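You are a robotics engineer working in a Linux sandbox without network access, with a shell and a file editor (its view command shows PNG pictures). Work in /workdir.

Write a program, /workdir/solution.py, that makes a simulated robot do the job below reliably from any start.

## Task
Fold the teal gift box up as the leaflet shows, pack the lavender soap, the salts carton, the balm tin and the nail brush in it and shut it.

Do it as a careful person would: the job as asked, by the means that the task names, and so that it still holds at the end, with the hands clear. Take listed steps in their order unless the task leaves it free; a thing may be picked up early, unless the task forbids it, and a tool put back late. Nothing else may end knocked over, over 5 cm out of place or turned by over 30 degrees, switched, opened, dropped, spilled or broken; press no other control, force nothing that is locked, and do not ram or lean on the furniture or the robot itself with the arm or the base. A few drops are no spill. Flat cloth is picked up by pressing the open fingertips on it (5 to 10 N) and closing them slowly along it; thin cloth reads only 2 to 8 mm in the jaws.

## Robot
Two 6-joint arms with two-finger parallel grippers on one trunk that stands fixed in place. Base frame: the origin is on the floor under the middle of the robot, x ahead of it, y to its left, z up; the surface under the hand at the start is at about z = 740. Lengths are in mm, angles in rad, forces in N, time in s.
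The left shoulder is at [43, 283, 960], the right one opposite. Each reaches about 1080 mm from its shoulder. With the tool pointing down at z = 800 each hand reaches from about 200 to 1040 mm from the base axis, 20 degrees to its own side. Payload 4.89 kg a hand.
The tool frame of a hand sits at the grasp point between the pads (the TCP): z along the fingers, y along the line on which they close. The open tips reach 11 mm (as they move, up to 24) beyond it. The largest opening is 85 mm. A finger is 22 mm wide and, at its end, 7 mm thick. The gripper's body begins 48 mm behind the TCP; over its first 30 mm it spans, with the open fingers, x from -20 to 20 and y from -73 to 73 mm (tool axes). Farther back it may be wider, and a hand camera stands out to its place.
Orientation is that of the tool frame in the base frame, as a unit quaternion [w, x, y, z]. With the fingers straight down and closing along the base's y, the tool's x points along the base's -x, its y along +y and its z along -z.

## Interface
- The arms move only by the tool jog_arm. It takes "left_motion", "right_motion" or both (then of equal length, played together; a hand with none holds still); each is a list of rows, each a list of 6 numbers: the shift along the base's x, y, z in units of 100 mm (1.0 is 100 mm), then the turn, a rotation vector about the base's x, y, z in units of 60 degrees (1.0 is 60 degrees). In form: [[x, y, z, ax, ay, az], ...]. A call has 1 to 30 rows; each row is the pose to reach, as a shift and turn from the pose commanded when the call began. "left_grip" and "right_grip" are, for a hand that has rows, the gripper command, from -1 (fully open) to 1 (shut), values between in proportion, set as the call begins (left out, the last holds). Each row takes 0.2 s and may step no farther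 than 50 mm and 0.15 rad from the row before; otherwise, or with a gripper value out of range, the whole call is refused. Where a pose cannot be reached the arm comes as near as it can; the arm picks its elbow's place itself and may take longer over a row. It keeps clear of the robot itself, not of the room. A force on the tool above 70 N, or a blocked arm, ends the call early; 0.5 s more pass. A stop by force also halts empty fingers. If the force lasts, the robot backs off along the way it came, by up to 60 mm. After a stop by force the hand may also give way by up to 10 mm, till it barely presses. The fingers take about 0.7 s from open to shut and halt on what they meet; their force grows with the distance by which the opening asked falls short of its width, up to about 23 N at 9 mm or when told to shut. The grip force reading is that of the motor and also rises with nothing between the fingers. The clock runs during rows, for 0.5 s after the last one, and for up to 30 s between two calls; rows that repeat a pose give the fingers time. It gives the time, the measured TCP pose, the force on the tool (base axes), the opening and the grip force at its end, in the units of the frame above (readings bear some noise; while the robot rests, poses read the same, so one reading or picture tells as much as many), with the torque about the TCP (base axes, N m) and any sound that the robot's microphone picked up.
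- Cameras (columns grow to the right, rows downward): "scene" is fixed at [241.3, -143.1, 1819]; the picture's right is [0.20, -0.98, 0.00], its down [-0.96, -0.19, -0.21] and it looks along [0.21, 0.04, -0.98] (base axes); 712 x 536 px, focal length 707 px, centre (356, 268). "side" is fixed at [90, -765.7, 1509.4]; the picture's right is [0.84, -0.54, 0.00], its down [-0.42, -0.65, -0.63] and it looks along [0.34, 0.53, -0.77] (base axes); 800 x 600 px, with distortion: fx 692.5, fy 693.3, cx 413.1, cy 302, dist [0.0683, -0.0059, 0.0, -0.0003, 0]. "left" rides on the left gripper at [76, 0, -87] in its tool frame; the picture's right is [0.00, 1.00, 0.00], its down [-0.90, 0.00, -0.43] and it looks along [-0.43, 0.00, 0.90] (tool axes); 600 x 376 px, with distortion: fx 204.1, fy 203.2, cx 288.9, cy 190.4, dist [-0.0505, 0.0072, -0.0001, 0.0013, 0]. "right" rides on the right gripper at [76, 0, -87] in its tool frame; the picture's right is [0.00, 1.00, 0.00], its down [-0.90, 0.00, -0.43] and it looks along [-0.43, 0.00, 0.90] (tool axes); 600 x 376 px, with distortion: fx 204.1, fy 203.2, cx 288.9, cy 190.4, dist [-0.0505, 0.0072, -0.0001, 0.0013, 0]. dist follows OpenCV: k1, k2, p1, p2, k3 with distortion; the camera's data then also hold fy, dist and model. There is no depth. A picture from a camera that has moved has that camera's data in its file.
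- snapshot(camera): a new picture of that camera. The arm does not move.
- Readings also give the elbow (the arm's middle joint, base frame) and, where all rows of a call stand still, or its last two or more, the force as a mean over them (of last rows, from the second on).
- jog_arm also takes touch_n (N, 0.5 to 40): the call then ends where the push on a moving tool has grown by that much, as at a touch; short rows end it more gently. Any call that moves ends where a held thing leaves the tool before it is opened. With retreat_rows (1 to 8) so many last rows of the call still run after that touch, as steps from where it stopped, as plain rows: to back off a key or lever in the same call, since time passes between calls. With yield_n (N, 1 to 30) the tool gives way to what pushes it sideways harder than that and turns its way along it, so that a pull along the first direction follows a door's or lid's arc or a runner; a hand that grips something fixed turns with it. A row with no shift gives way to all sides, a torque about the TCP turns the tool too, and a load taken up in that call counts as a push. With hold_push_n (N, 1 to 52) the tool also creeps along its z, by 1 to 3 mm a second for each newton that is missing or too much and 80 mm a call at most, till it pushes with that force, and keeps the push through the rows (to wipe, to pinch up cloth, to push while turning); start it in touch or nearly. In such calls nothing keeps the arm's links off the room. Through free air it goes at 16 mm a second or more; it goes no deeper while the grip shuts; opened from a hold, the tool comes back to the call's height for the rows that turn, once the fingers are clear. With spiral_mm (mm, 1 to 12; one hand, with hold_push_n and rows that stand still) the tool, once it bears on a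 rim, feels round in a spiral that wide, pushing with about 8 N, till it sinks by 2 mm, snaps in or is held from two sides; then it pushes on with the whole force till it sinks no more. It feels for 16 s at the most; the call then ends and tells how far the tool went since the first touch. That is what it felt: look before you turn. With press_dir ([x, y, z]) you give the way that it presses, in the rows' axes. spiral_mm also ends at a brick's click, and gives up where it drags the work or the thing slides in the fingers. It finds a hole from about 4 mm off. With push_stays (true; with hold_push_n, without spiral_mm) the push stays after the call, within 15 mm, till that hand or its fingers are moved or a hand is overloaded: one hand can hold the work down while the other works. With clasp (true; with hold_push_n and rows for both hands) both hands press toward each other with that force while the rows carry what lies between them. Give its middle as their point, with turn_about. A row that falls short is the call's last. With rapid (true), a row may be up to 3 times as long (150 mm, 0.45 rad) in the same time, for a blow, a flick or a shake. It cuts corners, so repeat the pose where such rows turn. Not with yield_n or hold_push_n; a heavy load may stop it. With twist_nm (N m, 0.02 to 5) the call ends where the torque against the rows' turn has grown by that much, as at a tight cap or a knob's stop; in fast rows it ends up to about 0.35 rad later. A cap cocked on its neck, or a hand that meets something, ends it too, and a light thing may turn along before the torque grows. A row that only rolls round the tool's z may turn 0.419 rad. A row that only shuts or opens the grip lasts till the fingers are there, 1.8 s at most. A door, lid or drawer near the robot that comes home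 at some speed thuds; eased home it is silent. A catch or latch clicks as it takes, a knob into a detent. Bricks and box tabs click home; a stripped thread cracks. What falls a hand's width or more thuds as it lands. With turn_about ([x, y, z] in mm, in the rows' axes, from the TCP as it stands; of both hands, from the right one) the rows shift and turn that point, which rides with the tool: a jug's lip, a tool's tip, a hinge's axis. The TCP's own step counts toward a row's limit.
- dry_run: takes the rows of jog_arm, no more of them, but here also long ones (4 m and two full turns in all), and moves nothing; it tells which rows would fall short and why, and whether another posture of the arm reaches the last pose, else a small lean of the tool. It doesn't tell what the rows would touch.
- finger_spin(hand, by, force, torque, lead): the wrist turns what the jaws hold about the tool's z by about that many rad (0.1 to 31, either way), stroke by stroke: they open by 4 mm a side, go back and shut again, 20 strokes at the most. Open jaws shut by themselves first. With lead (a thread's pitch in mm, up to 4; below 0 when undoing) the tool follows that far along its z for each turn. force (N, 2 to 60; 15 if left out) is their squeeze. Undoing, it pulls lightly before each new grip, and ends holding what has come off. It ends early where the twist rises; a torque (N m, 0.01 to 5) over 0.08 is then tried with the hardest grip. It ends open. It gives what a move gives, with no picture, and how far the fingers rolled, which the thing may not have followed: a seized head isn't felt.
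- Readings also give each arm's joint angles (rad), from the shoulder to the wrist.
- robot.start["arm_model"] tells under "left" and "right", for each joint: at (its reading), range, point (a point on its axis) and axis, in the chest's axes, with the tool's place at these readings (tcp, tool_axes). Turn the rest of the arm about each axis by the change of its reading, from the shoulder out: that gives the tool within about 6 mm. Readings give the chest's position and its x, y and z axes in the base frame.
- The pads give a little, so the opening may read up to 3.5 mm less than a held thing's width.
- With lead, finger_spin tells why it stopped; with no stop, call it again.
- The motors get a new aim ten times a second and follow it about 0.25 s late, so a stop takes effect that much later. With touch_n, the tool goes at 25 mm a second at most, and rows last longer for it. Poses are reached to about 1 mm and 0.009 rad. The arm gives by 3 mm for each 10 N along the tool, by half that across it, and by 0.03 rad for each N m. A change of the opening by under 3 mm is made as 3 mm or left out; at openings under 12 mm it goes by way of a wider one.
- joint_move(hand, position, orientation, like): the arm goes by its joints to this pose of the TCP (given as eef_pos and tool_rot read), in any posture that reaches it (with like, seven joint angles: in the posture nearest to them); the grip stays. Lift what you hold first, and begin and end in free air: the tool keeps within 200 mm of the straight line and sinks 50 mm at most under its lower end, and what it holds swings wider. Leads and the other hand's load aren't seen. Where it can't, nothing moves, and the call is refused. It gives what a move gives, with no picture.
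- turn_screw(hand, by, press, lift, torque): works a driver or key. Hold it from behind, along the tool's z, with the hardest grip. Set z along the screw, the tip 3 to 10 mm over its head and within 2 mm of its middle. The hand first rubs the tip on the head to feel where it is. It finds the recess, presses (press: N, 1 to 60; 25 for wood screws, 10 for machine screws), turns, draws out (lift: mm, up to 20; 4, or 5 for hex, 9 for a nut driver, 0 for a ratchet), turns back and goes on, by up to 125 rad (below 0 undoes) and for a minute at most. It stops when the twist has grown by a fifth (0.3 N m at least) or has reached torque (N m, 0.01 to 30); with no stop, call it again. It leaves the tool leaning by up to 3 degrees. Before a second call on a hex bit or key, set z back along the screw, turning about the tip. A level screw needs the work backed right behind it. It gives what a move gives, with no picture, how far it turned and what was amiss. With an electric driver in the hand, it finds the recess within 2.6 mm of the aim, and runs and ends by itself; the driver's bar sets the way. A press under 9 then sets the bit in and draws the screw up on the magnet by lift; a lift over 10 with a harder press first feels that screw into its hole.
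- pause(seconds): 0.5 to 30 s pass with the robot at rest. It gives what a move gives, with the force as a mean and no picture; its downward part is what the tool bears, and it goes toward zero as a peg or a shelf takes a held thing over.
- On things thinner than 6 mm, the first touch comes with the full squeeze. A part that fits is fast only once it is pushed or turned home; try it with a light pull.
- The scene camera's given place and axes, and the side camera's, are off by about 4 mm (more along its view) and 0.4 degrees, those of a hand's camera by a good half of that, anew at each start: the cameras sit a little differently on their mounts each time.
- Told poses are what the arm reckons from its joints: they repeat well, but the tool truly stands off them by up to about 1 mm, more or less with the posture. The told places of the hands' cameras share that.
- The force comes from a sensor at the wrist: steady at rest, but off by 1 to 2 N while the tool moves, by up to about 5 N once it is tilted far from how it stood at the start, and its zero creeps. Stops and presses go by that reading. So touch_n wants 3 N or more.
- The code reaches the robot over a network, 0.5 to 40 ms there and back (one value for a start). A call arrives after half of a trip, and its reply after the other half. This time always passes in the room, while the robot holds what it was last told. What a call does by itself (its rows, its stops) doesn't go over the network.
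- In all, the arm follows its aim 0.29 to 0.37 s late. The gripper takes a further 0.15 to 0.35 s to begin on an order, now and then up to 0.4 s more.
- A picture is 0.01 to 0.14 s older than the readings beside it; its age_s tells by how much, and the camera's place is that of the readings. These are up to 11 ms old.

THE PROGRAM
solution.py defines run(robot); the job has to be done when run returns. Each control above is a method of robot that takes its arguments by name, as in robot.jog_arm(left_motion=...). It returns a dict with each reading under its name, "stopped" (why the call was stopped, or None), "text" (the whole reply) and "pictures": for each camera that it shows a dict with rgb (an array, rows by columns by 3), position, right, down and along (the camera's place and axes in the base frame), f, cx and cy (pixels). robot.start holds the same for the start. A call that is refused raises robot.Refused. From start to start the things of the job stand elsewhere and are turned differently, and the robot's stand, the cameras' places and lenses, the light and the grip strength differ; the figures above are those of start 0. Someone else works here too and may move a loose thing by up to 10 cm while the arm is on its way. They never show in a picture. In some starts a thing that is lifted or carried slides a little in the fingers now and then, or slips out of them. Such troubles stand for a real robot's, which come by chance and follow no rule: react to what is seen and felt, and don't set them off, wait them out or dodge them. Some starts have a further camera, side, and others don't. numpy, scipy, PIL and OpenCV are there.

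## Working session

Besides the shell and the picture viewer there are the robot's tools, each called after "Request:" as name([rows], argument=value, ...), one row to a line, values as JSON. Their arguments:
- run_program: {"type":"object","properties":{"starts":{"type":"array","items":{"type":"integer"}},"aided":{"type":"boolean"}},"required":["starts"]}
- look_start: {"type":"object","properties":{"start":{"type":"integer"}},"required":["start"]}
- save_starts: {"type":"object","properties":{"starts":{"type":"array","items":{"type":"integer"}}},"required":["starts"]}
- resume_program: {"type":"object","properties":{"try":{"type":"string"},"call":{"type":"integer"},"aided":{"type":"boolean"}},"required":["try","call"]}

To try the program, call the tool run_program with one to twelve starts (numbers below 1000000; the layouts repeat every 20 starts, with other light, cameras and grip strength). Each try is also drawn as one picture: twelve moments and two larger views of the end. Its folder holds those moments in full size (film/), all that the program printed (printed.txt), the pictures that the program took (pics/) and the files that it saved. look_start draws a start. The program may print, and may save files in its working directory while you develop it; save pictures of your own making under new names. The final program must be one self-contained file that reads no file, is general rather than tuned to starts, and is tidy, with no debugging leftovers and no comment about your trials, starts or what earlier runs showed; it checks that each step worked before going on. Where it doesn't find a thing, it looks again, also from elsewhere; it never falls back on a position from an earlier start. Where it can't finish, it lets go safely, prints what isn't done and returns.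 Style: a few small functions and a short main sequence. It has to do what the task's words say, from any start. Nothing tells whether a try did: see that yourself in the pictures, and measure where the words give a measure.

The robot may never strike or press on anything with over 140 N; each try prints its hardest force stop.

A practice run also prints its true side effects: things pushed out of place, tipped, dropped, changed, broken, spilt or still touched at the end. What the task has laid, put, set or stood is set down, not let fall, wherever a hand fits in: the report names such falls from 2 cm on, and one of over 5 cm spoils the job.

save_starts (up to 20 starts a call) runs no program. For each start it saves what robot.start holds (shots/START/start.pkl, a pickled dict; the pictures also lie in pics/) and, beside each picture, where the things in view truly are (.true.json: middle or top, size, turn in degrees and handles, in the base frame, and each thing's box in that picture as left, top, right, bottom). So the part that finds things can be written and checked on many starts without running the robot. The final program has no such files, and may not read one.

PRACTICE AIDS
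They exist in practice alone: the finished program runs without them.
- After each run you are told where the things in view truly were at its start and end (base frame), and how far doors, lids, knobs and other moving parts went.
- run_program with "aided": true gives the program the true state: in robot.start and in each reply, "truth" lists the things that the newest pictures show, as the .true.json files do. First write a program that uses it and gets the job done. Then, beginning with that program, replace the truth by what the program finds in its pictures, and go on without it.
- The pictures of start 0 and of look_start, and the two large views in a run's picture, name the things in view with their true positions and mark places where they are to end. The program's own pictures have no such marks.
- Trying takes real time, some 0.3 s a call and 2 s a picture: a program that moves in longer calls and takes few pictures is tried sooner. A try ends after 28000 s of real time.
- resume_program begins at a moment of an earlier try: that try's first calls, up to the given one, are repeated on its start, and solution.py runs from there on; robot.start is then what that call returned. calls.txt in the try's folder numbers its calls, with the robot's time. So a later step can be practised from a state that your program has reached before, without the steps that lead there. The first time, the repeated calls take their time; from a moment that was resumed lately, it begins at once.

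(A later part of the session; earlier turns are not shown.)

View /workdir/v/a.png

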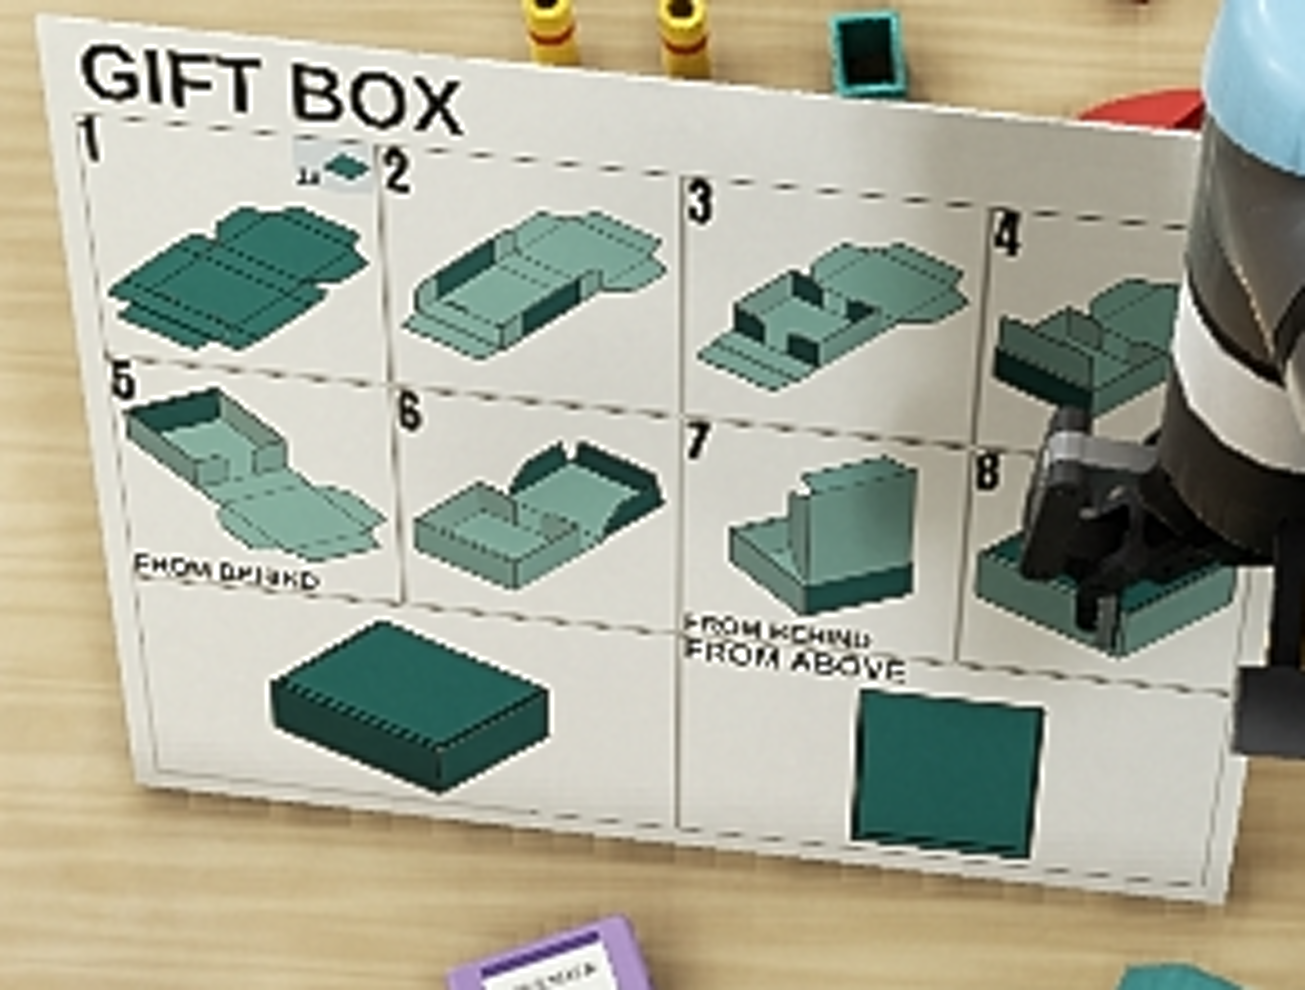

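View /workdir/v/b.png

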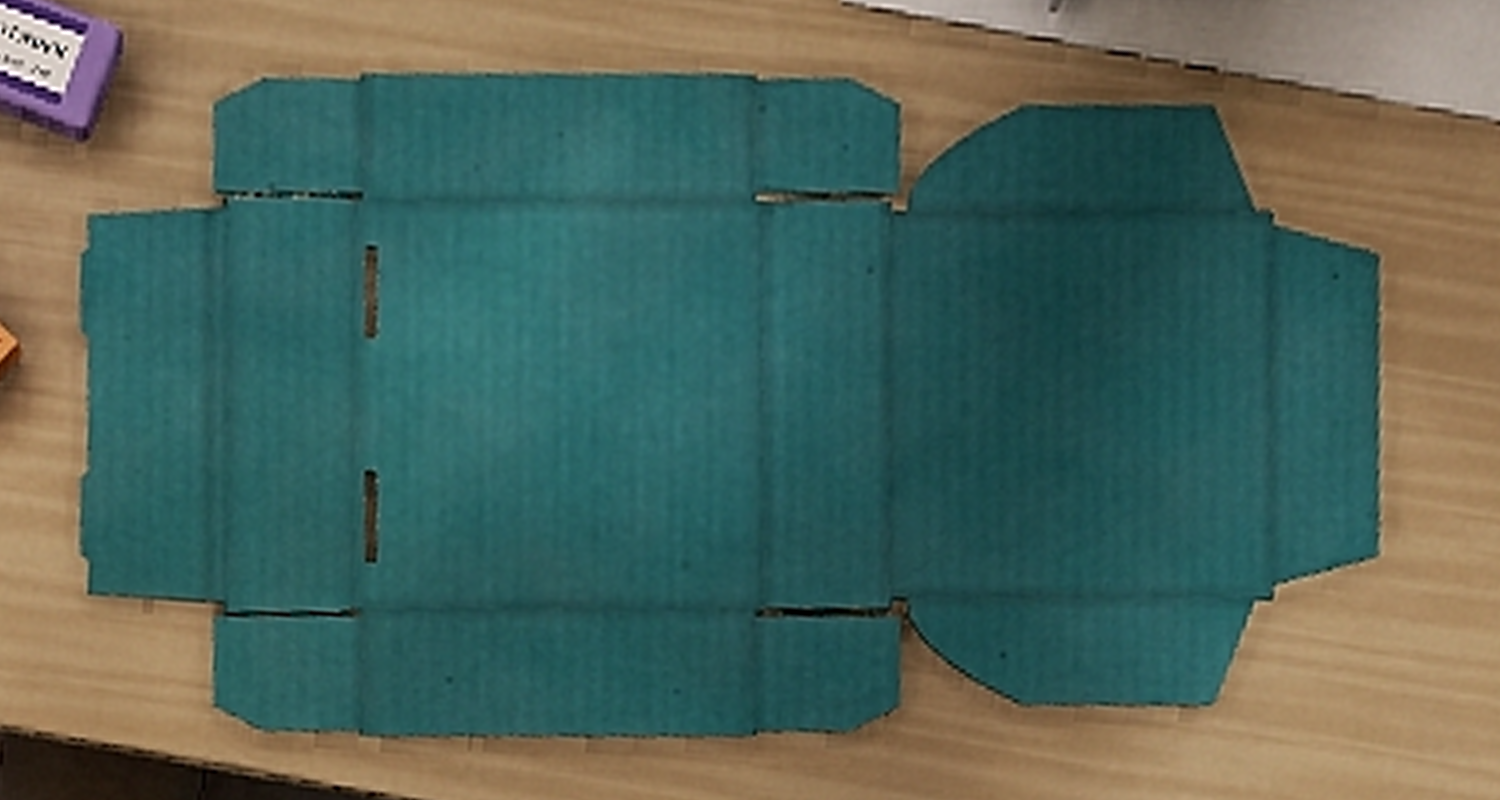

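```bash
cd /workdir; mkdir -p dev; cat > dev/lib0.py <<'EOF'
import numpy as np, cv2, time
from scipy.spatial.transform import Rotation as Rot, Slerp
np.set_printoptions(precision=1, suppress=True, linewidth=200)
def quat(q): return Rot.from_quat([q[1],q[2],q[3],q[0]])
DOWN=quat([0,0,1,0])
def rv(*v): return Rot.from_rotvec(np.radians(v))
class Bot:
    def __init__(s,robot):
        s.r=robot; s.last=robot.start; s.truth={}
        s.cmd={}
        s.take(robot.start,True)
    def take(s,rep,sync=False):
        s.last=rep
        for t in rep.get('truth',[]) or []: s.truth[t['name']]=t
        if sync:
            for h in ('left','right'): s.cmd[h]=s.pose(h)
        return rep
    def pose(s,h): return np.array(s.last[h+'_eef_pos'],float),quat(s.last[h+'_tool_rot'])
    def force(s,h): return np.array(s.last[h+'_wrist_force'],float)
    def go(s,left=None,right=None,step=40,**kw):
        paths={h:(p if isinstance(p,list) else [p]) for h,p in (('left',left),('right',right)) if p is not None}
        n=max([len(p) for p in paths.values()])
        rows={h:[] for h in paths}; cur={h:s.cmd[h] for h in paths}
        for i in range(n):
            tg={h:p[min(i,len(p)-1)] for h,p in paths.items()}
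            k=max(1,max(int(np.ceil(max(np.linalg.norm(tg[h][0]-cur[h][0])/step,(tg[h][1]*cur[h][1].inv()).magnitude()/0.14))) for h in paths))
            for h in paths:
                d=(tg[h][1]*cur[h][1].inv()).as_rotvec()
                for j in range(1,k+1): rows[h].append((cur[h][0]+(tg[h][0]-cur[h][0])*j/k,Rot.from_rotvec(d*j/k)*cur[h][1]))
                cur[h]=tg[h]
        N=len(rows[h])
        for a in range(0,N,30):
            args=dict(kw)
            for h in paths:
                p0,r0=s.cmd[h]
                args[h+'_motion']=[list((p-p0)/100)+list((r*r0.inv()).as_rotvec()/(np.pi/3)) for p,r in rows[h][a:a+30]]
            rep=s.take(s.r.jog_arm(**args))
            for h in paths: s.cmd[h]=rows[h][min(a+29,N-1)]
            if rep['stopped']:
                print('STOP',rep['stopped'])
                for h in paths: s.cmd[h]=s.pose(h)
                break
        return rep
    def snap(s,c): return s.take(s.r.snapshot(camera=c))
EOF
cat > dev/e1.py <<'EOF'
def run(robot):
    b=Bot(robot)
    t=time.time()
    r=b.go(left=(np.array([600,49,930.]),rv(0,-30,0)*DOWN),left_grip=-1)
    print(r['text'],list(r),list(r['pictures']),time.time()-t)
    t=time.time()
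    r=b.snap('left'); print(r['text'],list(r),time.time()-t)
    for y in (150,-50):
        b.go(left=(np.array([640,y,880.]),rv(0,-40,0)*DOWN)); b.snap('left')
    b.go(left=(np.array([500,250,1000.]),DOWN))
    for y in (-120,-220,-420):
        b.go(right=(np.array([500,y,830.]),rv(0,20,0)*DOWN)); b.snap('right')
    b.go(right=(np.array([450,-300,850.]),rv(0,0,0)*DOWN),right_grip=1)
    b.snap('right');b.snap('side')
    b.go(right=(np.array([450,-300,850.]),rv(0,0,60)*DOWN),right_grip=1)
    b.snap('side')
    for k,v in b.truth.items(): print(v)
EOF
cat dev/lib0.py dev/e1.py > solution.py
```

```text
(no output)
```

Request:
run_program(starts=[0], aided=true)

```text
start 0: the program ran to its end; ended at 17 s after 18 calls; force stops 0; side effects: none; picture: runs/002_start0/film.png
truly, at the start (base frame, mm): teal gift box middle [458.0, -221.0, 741.0], turned 164.0 degrees; lavender soap middle [563.0, 76.0, 750.0], turned 14.0 degrees; teal gift box inside top [458.0, -222.0, 743.0], turned 164.0 degrees; salts carton middle [561.0, 228.0, 750.0], turned -148.0 degrees; balm tin middle [410.0, 77.0, 749.0], turned 114.0 degrees; nail brush middle [436.0, 153.0, 750.0], turned -154.0 degrees; gift box leaflet middle [756.0, 49.0, 873.0], turned -86.0 degrees; boat leaflet middle [751.0, -440.0, 873.0], turned 90.0 degrees; teal gift box left side middle [561.0, -250.0, 741.0], turned to -0.0 degrees (shut 90.0, open 0.0); teal gift box left back ear middle [531.0, -353.0, 741.0], turned to 0.0 degrees (shut 90.0, open 0.0); teal gift box left front ear middle [591.0, -147.0, 741.0], turned to -0.0 degrees (shut 90.0, open 0.0); teal gift box back wall middle [428.0, -324.0, 741.0], turned to -0.0 degrees (shut 90.0, open 0.0); teal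 gift box left lid wing middle [492.0, -452.0, 741.0], turned to 0.0 degrees (shut 90.0, open 0.0); teal gift box inner wall middle [504.0, -62.0, 741.0], turned to -0.0 degrees (shut 90.0, open 0.0); teal gift box front wall middle [488.0, -117.0, 741.0], turned to -0.0 degrees (shut 90.0, open 0.0); teal gift box wall top middle [496.0, -90.0, 741.0], turned to -0.0 degrees (shut 90.0, open 0.0)
truly, at the end (base frame, mm): teal gift box middle [458.0, -221.0, 741.0], turned 164.0 degrees; lavender soap middle [563.0, 76.0, 750.0], turned 14.0 degrees; teal gift box inside top [458.0, -222.0, 743.0], turned 164.0 degrees; salts carton middle [561.0, 228.0, 750.0], turned -148.0 degrees; balm tin middle [410.0, 77.0, 749.0], turned 114.0 degrees; nail brush middle [436.0, 153.0, 750.0], turned -154.0 degrees; teal gift box back wall middle [428.0, -324.0, 741.0], turned to -0.0 degrees (shut 90.0, open 0.0); teal gift box left back ear middle [531.0, -353.0, 741.0], turned to 0.0 degrees (shut 90.0, open 0.0); teal gift box left side middle [561.0, -250.0, 741.0], turned to -0.0 degrees (shut 90.0, open 0.0); teal gift box right back ear middle [326.0, -294.0, 741.0], turned to 0.0 degrees (shut 90.0, open 0.0); teal gift box lid middle [400.0, -422.0, 741.0], turned to 0.0 degrees (shut 90.0, open 0.0); teal gift box right side middle [355.0, -191.0, 741.0], turned to -0.0 degrees (shut 90.0, open 0.0); teal gift box left lid wing middle [492.0, -452.0, 741.0], turned to 0.0 degrees (shut 90.0, open 0.0); teal gift box right lid wing middle [306.0, -398.0, 741.0], turned to 0.0 degrees (shut 90.0, open 0.0); teal gift box front wall middle [488.0, -117.0, 741.0], turned to -0.0 degrees (shut 90.0, open 0.0); teal gift box left front ear middle [591.0, -147.0, 741.0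], turned to -0.0 degrees (shut 90.0, open 0.0)
truly, parts that move: teal gift box left side turns from 90 (shut) to 0 (open) degrees: -0 at the start, -0 to -0 on the way, -0 at the end; teal gift box left back ear turns from 90 (shut) to 0 (open) degrees: 0 at the start, 0 to 0 on the way, 0 at the end; teal gift box left front ear turns from 90 (shut) to 0 (open) degrees: -0 at the start, -0 to -0 on the way, -0 at the end; teal gift box back wall turns from 90 (shut) to 0 (open) degrees: -0 at the start, -0 to -0 on the way, -0 at the end; teal gift box left lid wing turns from 90 (shut) to 0 (open) degrees: 0 at the start, 0 to 0 on the way, 0 at the end; teal gift box inner wall turns from 90 (shut) to 0 (open) degrees: -0 at the start, -0 to -0 on the way, -0 at the end; teal gift box front wall turns from 90 (shut) to 0 (open) degrees: -0 at the start, -0 to -0 on the way, -0 at the end; teal gift box wall top turns from 90 (shut) to 0 (open) degrees: -0 at the start, -0 to -0 on the way, -0 at the end
ivot': [583.0, -175.0, 741.0], 'now': -0.0, 'shut_open': [90.0, 0.0]}
{'name': 'teal gift box back wall', 'centre': [428.0, -324.0, 741.0], 'moves': 'turns', 'axis': [-0.96, 0.28, 0.0], 'pivot': [435.0, -299.0, 741.0], 'now': -0.0, 'shut_open': [90.0, 0.0]}
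{'name': 'teal gift box left lid wing', 'centre': [492.0, -452.0, 741.0], 'handles': [[504.0, -467.0, 741.0]], 'moves': 'turns', 'axis': [-0.28, -0.96, 0.0], 'pivot': [474.0, -443.0, 741.0], 'now': 0.0, 'shut_open': [90.0, 0.0]}
{'name': 'teal gift box inner wall', 'centre': [504.0, -62.0, 741.0], 'handles': [[508.0, -46.0, 741.0]], 'moves': 'turns', 'axis': [0.96, -0.28, 0.0], 'pivot': [497.0, -87.0, 741.0], 'now': -0.0, 'shut_open': [90.0, 0.0]}
{'name': 'teal gift box front wall', 'centre': [488.0, -117.0, 741.0], 'moves': 'turns', 'axis': [0.96, -0.28, 0.0], 'pivot': [481.0, -142.0, 741.0], 'now': -0.0, 'shut_open': [90.0, 0.0]}
{'name': 'teal gift box wall top', 'centre': [496.0, -90.0, 741.0], 'moves': 'turns', 'axis': [0.96, -0.28, 0.0], 'pivot': [495.0, -93.0, 741.0], 'now': -0.0, 'shut_open': [90.0, 0.0]}
{'name': 'teal gift box right front ear', 'centre': [385.0, -88.0, 741.0], 'handles': [[395.0, -67.0, 741.0]], 'moves': 'turns', 'axis': [0.96, -0.28, 0.0], 'pivot': [376.0, -116.0, 741.0], 'now': -0.0, 'shut_open': [90.0, 0.0]}
{'name': 'upper deck', 'centre': [915.0, 50.0, 750.0], 'size': [138.0, 56.0, 20.0], 'yaw': 90.0, 'tilt': 0, 'foot_top_z': [740.0, 760.0]}
{'name': 'teal gift box right side', 'centre': [355.0, -191.0, 741.0], 'moves': 'turns', 'axis': [0.28, 0.96, 0.0], 'pivot': [380.0, -198.0, 741.0], 'now': -0.0, 'shut_open': [90.0, 0.0]}
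{'name': 'teal gift box right back ear', 'centre': [326.0, -294.0, 741.0], 'handles': [[324.0, -316.0, 741.0]], 'moves': 'turns', 'axis': [-0.96, 0.28, 0.0], 'pivot': [333.0, -266.0, 741.0], 'now': 0.0, 'shut_open': [90.0, 0.0]}
{'name': 'teal gift box lid', 'centre': [400.0, -422.0, 741.0], 'moves': 'turns', 'axis': [-0.96, 0.28, 0.0], 'pivot': [421.0, -348.0, 741.0], 'now': 0.0, 'shut_open': [90.0, 0.0]}
{'name': 'teal gift box lid flap', 'centre': [373.0, -515.0, 741.0], 'handles': [[369.0, -529.0, 741.0]], 'moves': 'turns', 'axis': [-0.96, 0.28, 0.0], 'pivot': [379.0, -495.0, 741.0], 'now': 0.0, 'shut_open': [90.0, 0.0]}
{'name': 'teal gift box right lid wing', 'centre': [306.0, -398.0, 741.0], 'handles': [[288.0, -405.0, 741.0]], 'moves': 'turns', 'axis': [0.28, 0.96, 0.0], 'pivot': [326.0, -400.0, 741.0], 'now': 0.0, 'shut_open': [90.0, 0.0]}
```

```bash
cd /workdir; ls runs/002_start0 runs/002_start0/*/; head -c 3500 runs/002_start0/printed.txt; cat runs/002_start0/calls.txt | cut -c1-200
```

```text
runs/002_start0:
calls.txt
film
film.png
pics
printed.txt
solution.py

runs/002_start0/film/:
00_0s.png
01_0s.png
02_5s.png
03_5s.png
04_5s.png
05_11s.png
06_11s.png
07_17s.png
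08_17s.png
09_17s.png
10_17s.png
11_17s.png

runs/002_start0/pics/:
000_left.json
000_left.png
000_right.json
000_right.png
000_scene.json
000_scene.png
000_side.json
000_side.png
002_left.json
002_left.png
004_left.json
004_left.png
007_left.json
007_left.png
010_right.json
010_right.png
013_right.json
013_right.png
015_right.json
015_right.png
017_right.json
017_right.png
018_side.json
018_side.png
021_side.json
021_side.png
clock: 1.9
left_eef_pos: [599.6, 49.1, 929.9]
left_tool_rot: [0.258, -0.001, 0.966, 0.003]
left_wrist_force: [-0.6, -0.1, 0.9]
left_ft_torque: [-0.01, 0.01, 0.07]
left_width: 85.3
left_finger_force: 0.1
left_joint angles: [0.485, 0.387, 0.0, 1.904, 2.759, 1.81, 0.431]
left_elbow: [199.1, 339.0, 1353.9]
right_eef_pos: [637.4, -292.5, 1057.7]
right_tool_rot: [0.0, 0.001, 1.0, 0.0]
right_wrist_force: [0.0, 0.1, 0.3]
right_ft_torque: [-0.01, 0.01, 0.0]
right_width: 85.3
right_finger_force: 0.0
right_joint angles: [-0.01, 0.216, 0.0, 1.548, 1.765, 1.571, -0.01]
right_elbow: [151.0, -413.9, 1374.9]
left joints allow a turn about the tool's z of: [3.491, -2.618]
chest position: [-0.0, -0.1, 960.0]
chest axes: [[1.0, -0.0001, 0.0], [0.0001, 1.0, 0.0], [0.0, 0.0, 1.0]] ['stopped', 'text', 'clock', 'left_eef_pos', 'left_tool_rot', 'left_wrist_force', 'left_ft_torque', 'left_width', 'left_finger_force', 'left_joint angles', 'left_elbow', 'right_eef_pos', 'right_tool_rot', 'right_wrist_force', 'right_ft_torque', 'right_width', 'right_finger_force', 'right_joint angles', 'right_elbow', "left joints allow a turn about the tool's z of", 'chest position', 'chest axes', 'truth', 'pictures'] [] 4.5620808601379395
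taken ['stopped', 'text', 'taken', 'truth', 'pictures'] 2.122960090637207
{'name': 'teal gift box', 'centre': [458.0, -221.0, 741.0], 'size': [163.0, 163.0, 3.0], 'yaw': 164.0, 'tilt': 0, 'foot_top_z': [740.0, 743.0]}
{'name': 'lavender soap', 'centre': [563.0, 76.0, 750.0], 'size': [72.0, 44.0, 21.0], 'yaw': 14.0, 'tilt': 0, 'foot_top_z': [740.0, 761.0]}
{'name': 'teal gift box inside', 'top': [458.0, -222.0, 743.0], 'size': [136.0, 126.0], 'yaw': 164.0}
{'name': 'salts carton', 'centre': [561.0, 228.0, 750.0], 'size': [70.0, 40.0, 20.0], 'yaw': -148.0, 'tilt': 0, 'foot_top_z': [740.0, 760.0]}
{'name': 'balm tin', 'centre': [410.0, 77.0, 749.0], 'size': [41.0, 41.0, 19.0], 'yaw': 114.0, 'tilt': 0, 'foot_top_z': [740.0, 759.0]}
{'name': 'nail brush', 'centre': [436.0, 153.0, 750.0], 'size': [70.0, 30.0, 21.0], 'yaw': -154.0, 'tilt': 0, 'foot_top_z': [740.0, 761.0]}
{'name': 'gift box leaflet', 'centre': [756.0, 49.0, 873.0], 'size': [420.0, 193.0, 265.0], 'yaw': -86.0, 'tilt': 0, 'foot_top_z': [740.0, 1005.0]}
{'name': 'boat leaflet', 'centre': [751.0, -440.0, 873.0], 'size': [420.0, 193.0, 265.0], 'yaw': 90.0, 'tilt': 0, 'foot_top_z': [740.0, 1005.0]}
{'name': 'teal gift box left side', 'centre': [561.0, -250.0, 741.0], 'moves': 'turns', 'axis': [-0.28, -0.96, 0.0], 'pivot': [536.0, -243.0, 741.0], 'now': -0.0, 'shut_open': [90.0, 0.0]}
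{'name': 'teal gift box left back ear', 'centre': [531.0, -353.0, 741.0], 'handles': [[515.0, -371.0, 741.0]], 'moves': 'turns', 'axis': [-0.96, 0.28, 0.0], 'pivot': [540.0, -326.0, 741.0], 'now': 0.0, 'shut_open': [90.0, 0.0]}
{'name': 'teal gift box left front ear', 'centre': [591.0, -147.0, 741.0], 'handles': [[587.0, -122.0, 741.0]], 'moves': 'turns', 'axis': [0.96, -0.28, 0.0], 'pivot': [583.0, -175.0, 741.0], 'now': -0.0, 'shut_open': [90.0, 0.0]}
{'name': 'teal gift box back wall', 'centre': [428.0, -324.0, 741.0], 'moves': 'turns', 'axis': [-0.96, 0.28, 0.0], 'pivot': [435.0, -299.0, 741.0], 'now': -0.0, 'shut_open': [90.0, 0.0]}
{'name': 'teal gift box left lid wing', 'centre': [492.0, -452.0, 741.0], 'handles': [[504.0, -467.0, 741.0]], 'moves': 'turns', 'axis': [-0.28, -0.96, 0.0], 'pivot': [474.0, -443.0, 741.0], 'now': 0.0, 'shut_open': [90.0, 0.0]}
{'name': 'teal gift box inner wall', 'centre': [501 1.9 s jog_arm
2 1.9 s snapshot
3 3.2 s jog_arm
4 3.2 s snapshot
5 5.0 s jog_arm
6 5.0 s snapshot
7 7.7 s jog_arm
8 10.0 s jog_arm
9 10.0 s snapshot
10 11.3 s jog_arm
11 11.3 s snapshot
12 12.9 s jog_arm
13 13.0 s snapshot
14 14.4 s jog_arm
15 14.4 s snapshot
16 14.5 s snapshot
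17 16.8 s jog_arm
18 16.8 s snapshot
```

View /workdir/runs/002_start0/film.png

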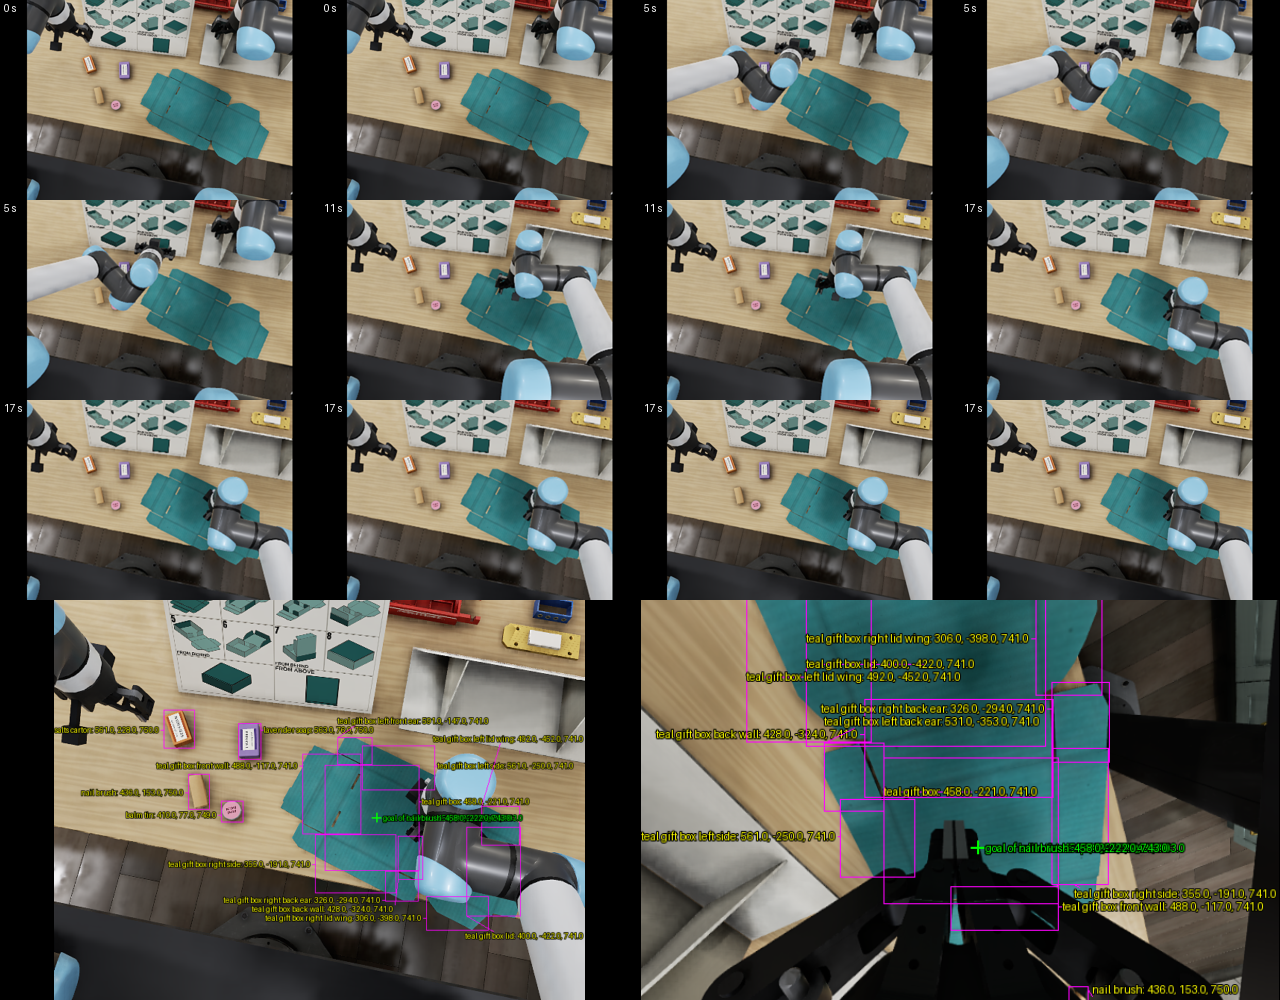

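```bash
cd /workdir; python3 -c "
import cv2,numpy as np
P='runs/002_start0/pics/'
a=[cv2.imread(P+f)[::-1,::-1] for f in ['002_left.png','004_left.png','007_left.png','013_right.png']]
cv2.imwrite('v/a.png',cv2.resize(np.vstack([np.hstack(a[:2]),np.hstack(a[2:])]),None,fx=1.3,fy=1.3,interpolation=cv2.INTER_CUBIC))
a=[cv2.imread(P+f) for f in ['018_side.png','021_side.png']]
cv2.imwrite('v/b.png',np.hstack(a))
"
```

```text
(no output)
```

View /workdir/v/a.png

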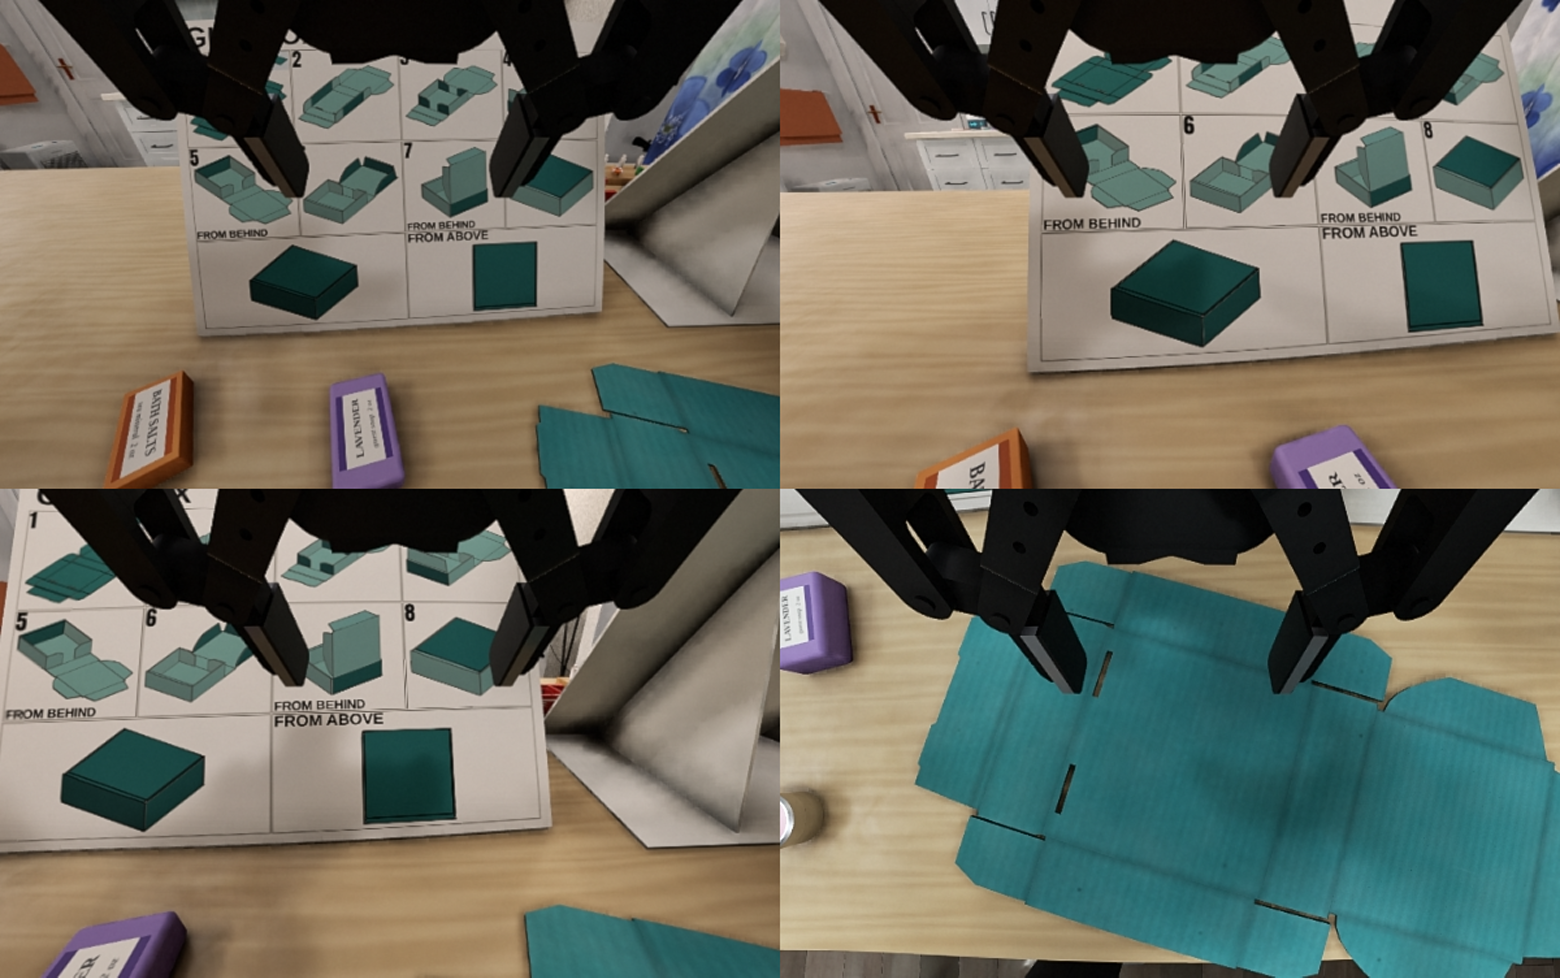

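View /workdir/v/b.png

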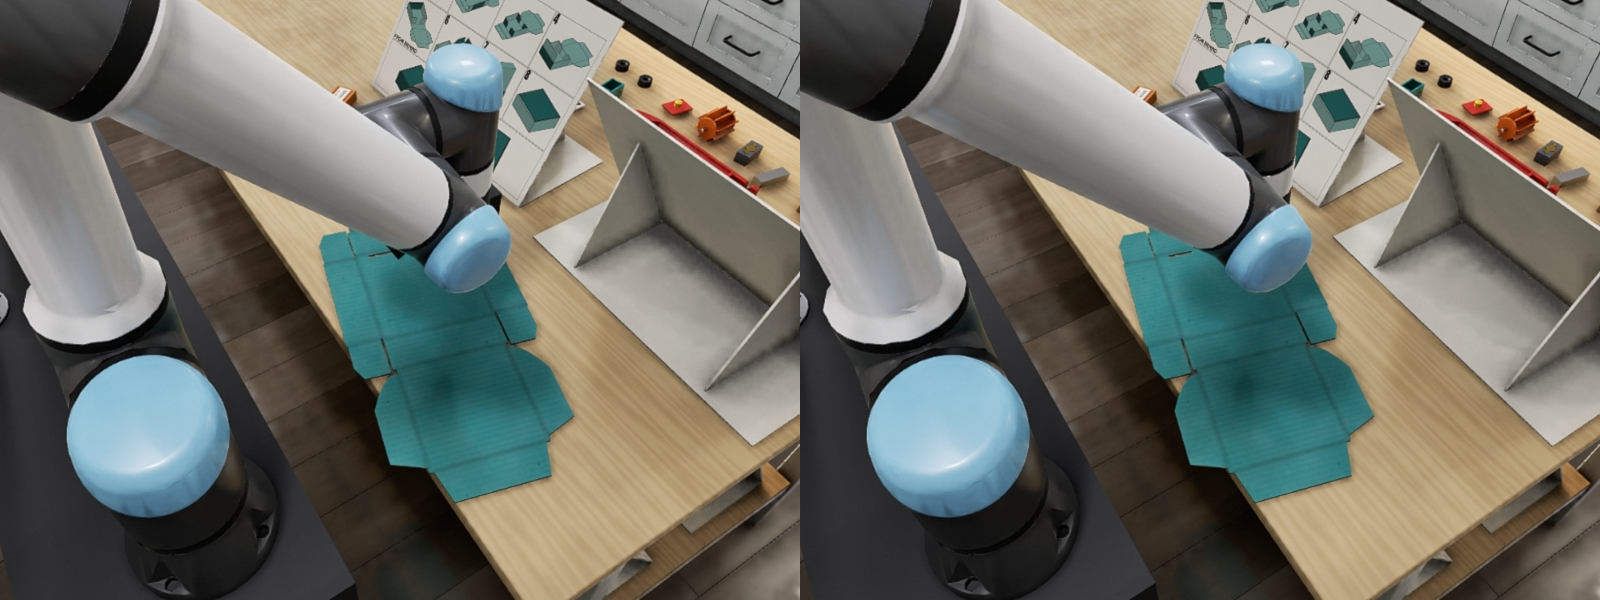

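```bash
cd /workdir; cat > dev/geo.py <<'EOF'
import json,numpy as np,pickle,cv2
from collections import defaultdict
np.set_printoptions(precision=1,suppress=True)
D=defaultdict(list)
def truth(s):
    T={}
    for c in ['scene','side','left','right']:
        for t in json.load(open(f'shots/{s}/pics/000_{c}.true.json'))['things']: T[t['name']]=t
    return T
def proj(p,P):
    P=P-p['position']
    x=P@p['right'];y=P@p['down'];z=P@p['along']
    x=x/z;y=y/z
    if 'dist' in p:
        k1,k2,p1,p2,k3=p['dist'];r2=x*x+y*y;d=1+k1*r2+k2*r2*r2+k3*r2**3
        x,y=x*d+2*p1*x*y+p2*(r2+2*x*x),y*d+p1*(r2+2*y*y)+2*p2*x*y
    return x*p['f']+p['cx'],y*p.get('fy',p['f'])+p['cy']
def rect(p,O,U,V,W,H,sc):
    u,v=np.meshgrid(np.arange(int(W*sc))/sc,np.arange(int(H*sc))/sc)
    x,y=proj(p,O+u[...,None]*U+v[...,None]*V)
    return cv2.remap(p['rgb'][:,:,::-1],x.astype('f4'),y.astype('f4'),cv2.INTER_CUBIC)
def loadpic(f):
    p=json.load(open(f[:-4]+'.json'))
    p={k:(np.array(v) if isinstance(v,list) else v) for k,v in p.items()}
    p['rgb']=cv2.imread(f)[:,:,::-1]
    return p
if __name__=='__main__':
  for s in range(20):
    T=truth(s); b=T['teal gift box']; a=np.radians(b['yaw']-180)
    R=np.array([[np.cos(a),np.sin(a),0],[-np.sin(a),np.cos(a),0],[0,0,1]])
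    for n,t in T.items():
        if 'pivot' in t and 'gift' in n:
            D[n].append(np.r_[R@(np.array(t['centre'])-b['centre']),R@(np.array(t['pivot'])-b['centre'])])
  for n,v in D.items(): print(n,len(v),np.mean(v,0),np.std(v,0))
EOF
python3 dev/geo.py; python3 -c "
import sys; sys.path.insert(0,'dev')
from geo import *
a=np.radians(-16.0);X=np.array([np.cos(a),np.sin(a),0]);Y=np.array([-np.sin(a),np.cos(a),0])
c=np.array([458,-221,743.])
out=[]
for f,y0,w in (('010',210,280),('015',-70,280)):
    p=loadpic(f'runs/002_start0/pics/{f}_right.png')
    im=rect(p,c+Y*y0+X*150,-Y,-X,w,300,3)
    for k in range(-340,220,20):
        u=int((y0-k)*3); cv2.line(im,(u,0),(u,12),(0,0,255),1); cv2.putText(im,str(k),(u-12,24),0,.35,(0,0,255))
    for k in range(-140,150,20):
        u=int((150-k)*3); cv2.line(im,(0,u),(12,u),(0,0,255),1); cv2.putText(im,str(k),(14,u+3),0,.35,(0,0,255))
    out.append(im)
cv2.imwrite('v/a.png',np.hstack(out))
"
```

```text
teal gift box left side 20 [107.2   0.3   0.   81.6   0.2   0. ] [0.4 0.6 0.  0.5 0.5 0. ]
teal gift box left back ear 20 [ 107.2 -106.5    0.   108.   -77.8    0. ] [0.5 0.6 0.  0.4 0.6 0. ]
teal gift box left front ear 19 [106.9 107.9   0.  107.8  78.5   0. ] [0.7 0.5 0.  0.5 0.6 0. ]
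teal gift box back wall 20 [   0.4 -107.4    0.     0.3  -81.6    0. ] [0.5 0.4 0.  0.5 0.3 0. ]
teal gift box left lid wing 15 [  97.2 -212.2    0.    77.5 -209.2    0. ] [0.8 0.5 0.  1.  0.5 0. ]
teal gift box inner wall 10 [ -0.2 164.8   0.   -0.2 139.5   0. ] [0.9 0.4 0.  0.7 0.3 0. ]
teal gift box front wall 18 [ -0.1 107.4   0.   -0.1  81.8   0. ] [0.6 0.4 0.  0.6 0.4 0. ]
teal gift box wall top 16 [ -0.1 136.2   0.   -0.2 132.7   0. ] [0.7 0.4 0.  0.7 0.4 0. ]
teal gift box right front ear 5 [-106.9  107.4    0.  -107.8   78.     0. ] [0.8 0.5 0.  0.4 0.5 0. ]
teal gift box right side 4 [-106.6   -0.5    0.   -81.4   -0.5    0. ] [0.2 0.5 0.  0.1 0.4 0. ]
teal gift box right back ear 2 [-106.7 -107.2    0.  -107.4  -78.7    0. ] [0.3 0.5 0.  0.1 0.1 0. ]
teal gift box lid 8 [   0.7 -209.2    0.     0.5 -132.6    0. ] [0.7 0.3 0.  0.5 0.2 0. ]
teal gift box lid flap 2 [   1.3 -307.     0.     1.1 -285.6    0. ] [0.6 0.3 0.  0.7 0.2 0. ]
teal gift box right lid wing 1 [ -96.5 -213.5    0.   -76.6 -209.9    0. ] [0. 0. 0. 0. 0. 0.]
```

View /workdir/v/a.png

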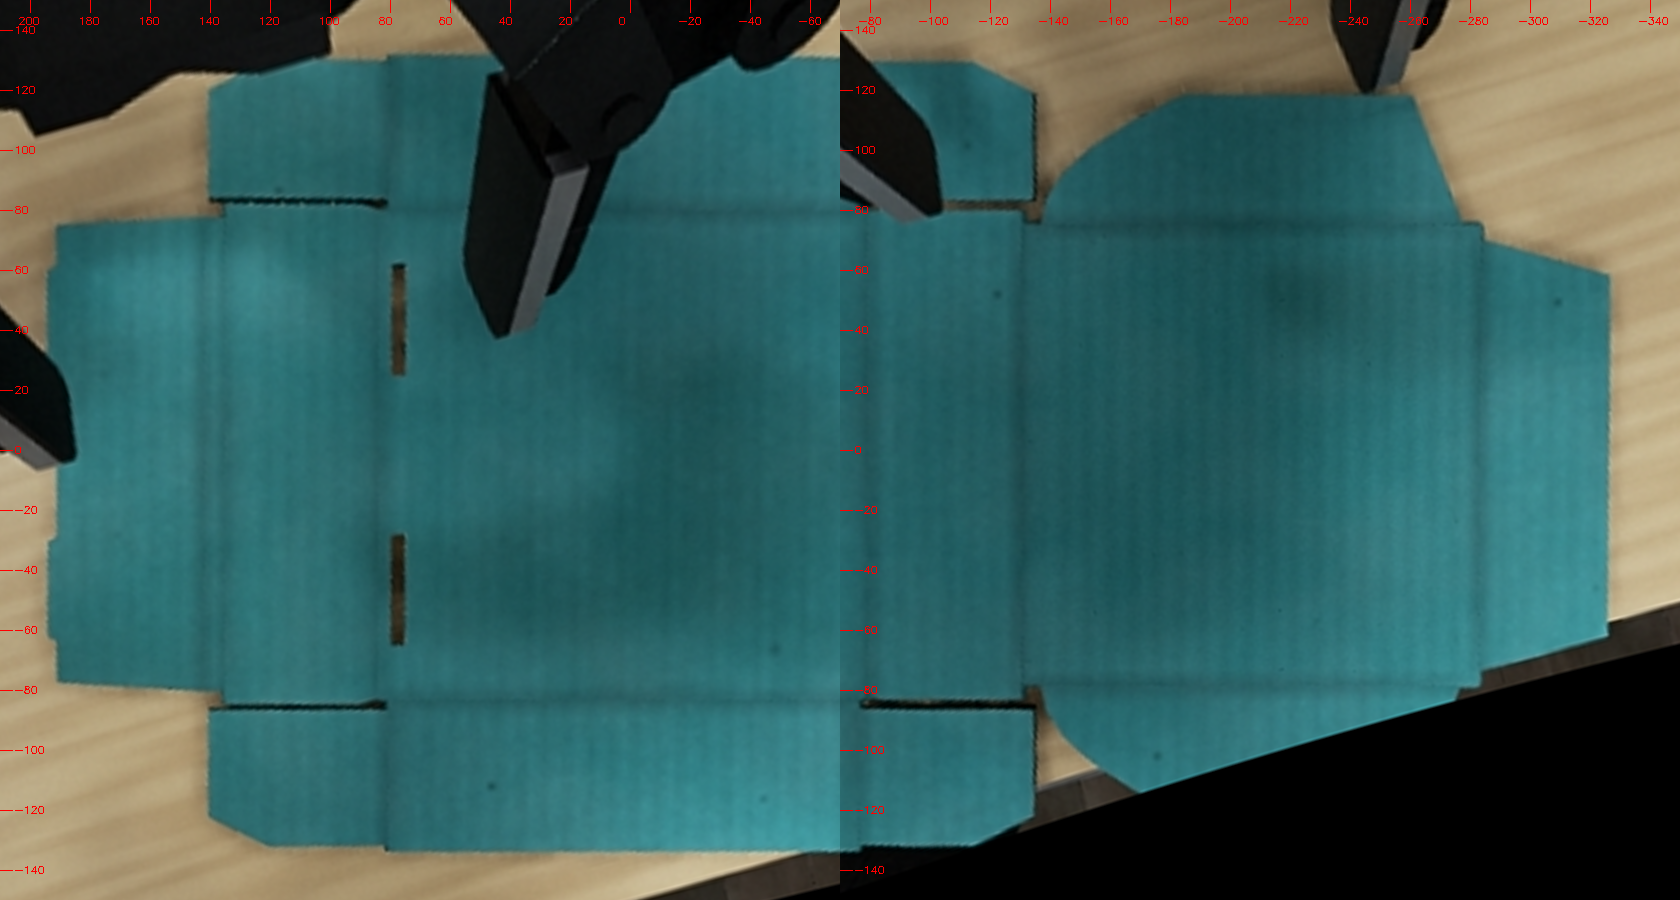

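```bash
cd /workdir; cat >> dev/lib0.py <<'EOF'
    def take(s,rep,sync=False):
        if 'clock' in rep: s.last=rep
        for t in rep.get('truth',[]) or []: s.truth[t['name']]=t
        s.fresh=[t['name'] for t in rep.get('truth',[]) or []]
        if sync:
            for h in ('left','right'): s.cmd[h]=s.pose(h)
        return rep
    def frame(s):
        t=s.truth['teal gift box']; s.O=np.array(t['centre'][:2]+[740.]); s.R=rv(0,0,t['yaw']-180)
    def P(s,tip,rot,ext):
        r=s.R*rot
        return s.O+s.R.apply(np.array(tip,float))-r.apply([0,0,ext]),r
    def show(s,tag):
        o=f"[{tag}] t={s.last['clock']}"
        for h in ('left','right'):
            p,r=s.pose(h); w=s.last[h+'_width']
            o+=f" {h[0]}:{s.R.inv().apply(p+r.apply([0,0,ext(w)])-s.O)} F{s.R.inv().apply(s.force(h))} w{w}"
        t=s.truth['teal gift box']
        o+=f" box{s.R.inv().apply(np.array(t['centre'])-s.O)} {t['yaw']:.0f} {t['tilt']:.0f} "
        o+=' '.join(''.join(w[0] for w in n.split()[3:])+f"={s.truth[n]['now']:.0f}" for n in s.fresh if 'now' in s.truth[n] and abs(s.truth[n]['now'])>=1)
        print(o)
        ex=[l for l in s.last['text'].split('\n') if not l.startswith(('left','right','chest','clock'))]
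        if ex: print('   ',ex)
def ext(w): return 11+np.sqrt(57.15**2-(w/2-4.9)**2)-43.0-0.9*(1-w/85)
def grip(w): return 1-2*w/85.
def ori(yaw,lx=0,ly=0):
    """yaw: direction of camera side (180 = toward robot); lx, ly: hand leans toward +x, +y"""
    return rv(-ly,lx,0)*rv(0,0,yaw-180)*DOWN
EOF
cat > dev/e2.py <<'EOF'
def run(robot):
    b=Bot(robot); b.frame()
    oL=ori(270,0,25); eL=ext(70)
    oR=ori(180,0,-10); eR=ext(0)
    b.go(left=b.P((0,45,150),oL,eL),right=b.P((140,-30,150),oR,eR),left_grip=grip(70),right_grip=1); b.show('over')
    b.go(left=b.P((0,45,15),oL,eL),right=b.P((140,-30,10),oR,eR)); b.show('near')
    b.snap('left'); b.snap('scene')
    b.go(left=[b.cmd['left']]*8,hold_push_n=20,push_stays=True); b.show('hold')
    b.go(right=b.P((150,-30,10),oR,eR))
    b.go(right=b.P((150,-30,-5),oR,eR),touch_n=4,step=1); b.show('table')
    p,r=b.pose('right'); z=b.R.inv().apply(p+r.apply([0,0,eR])-b.O)[2]+0.7
    b.go(right=b.P((150,-30,z),oR,eR)); b.show('up')
    b.go(right=b.P((135,-30,z),oR,eR),touch_n=5,step=1); b.show('edge')
    p,r=b.pose('right'); x=b.R.inv().apply(p+r.apply([0,0,eR])-b.O)[0]-1
    b.snap('right'); b.snap('scene')
    def arc(a): return b.P((x-51*(1-np.cos(np.radians(a))),-30,z+51*np.sin(np.radians(a))),oR,eR)
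    for a in (0,5,10,20,30,45):
        b.go(right=arc(a),step=3); b.show(f'arc{a}')
    b.snap('scene')
    for xx in (110,100,93): 
        b.go(right=b.P((xx,-30,36),oR,eR),step=5); b.show(f'x{xx}')
    b.go(right=b.P((135,-30,36),oR,eR),step=8); b.show('rel')
    for xx in (80,65,50):
        b.go(right=b.P((xx,-30,36),oR,eR),step=8); b.show(f'x{xx}')
        b.go(right=b.P((135,-30,36),oR,eR),step=10); b.show('rel')
    for i in range(3):
        b.take(robot.pause(seconds=3)); b.show('wait')
EOF
cat dev/lib0.py dev/e2.py > solution.py
```

```text
(no output)
```

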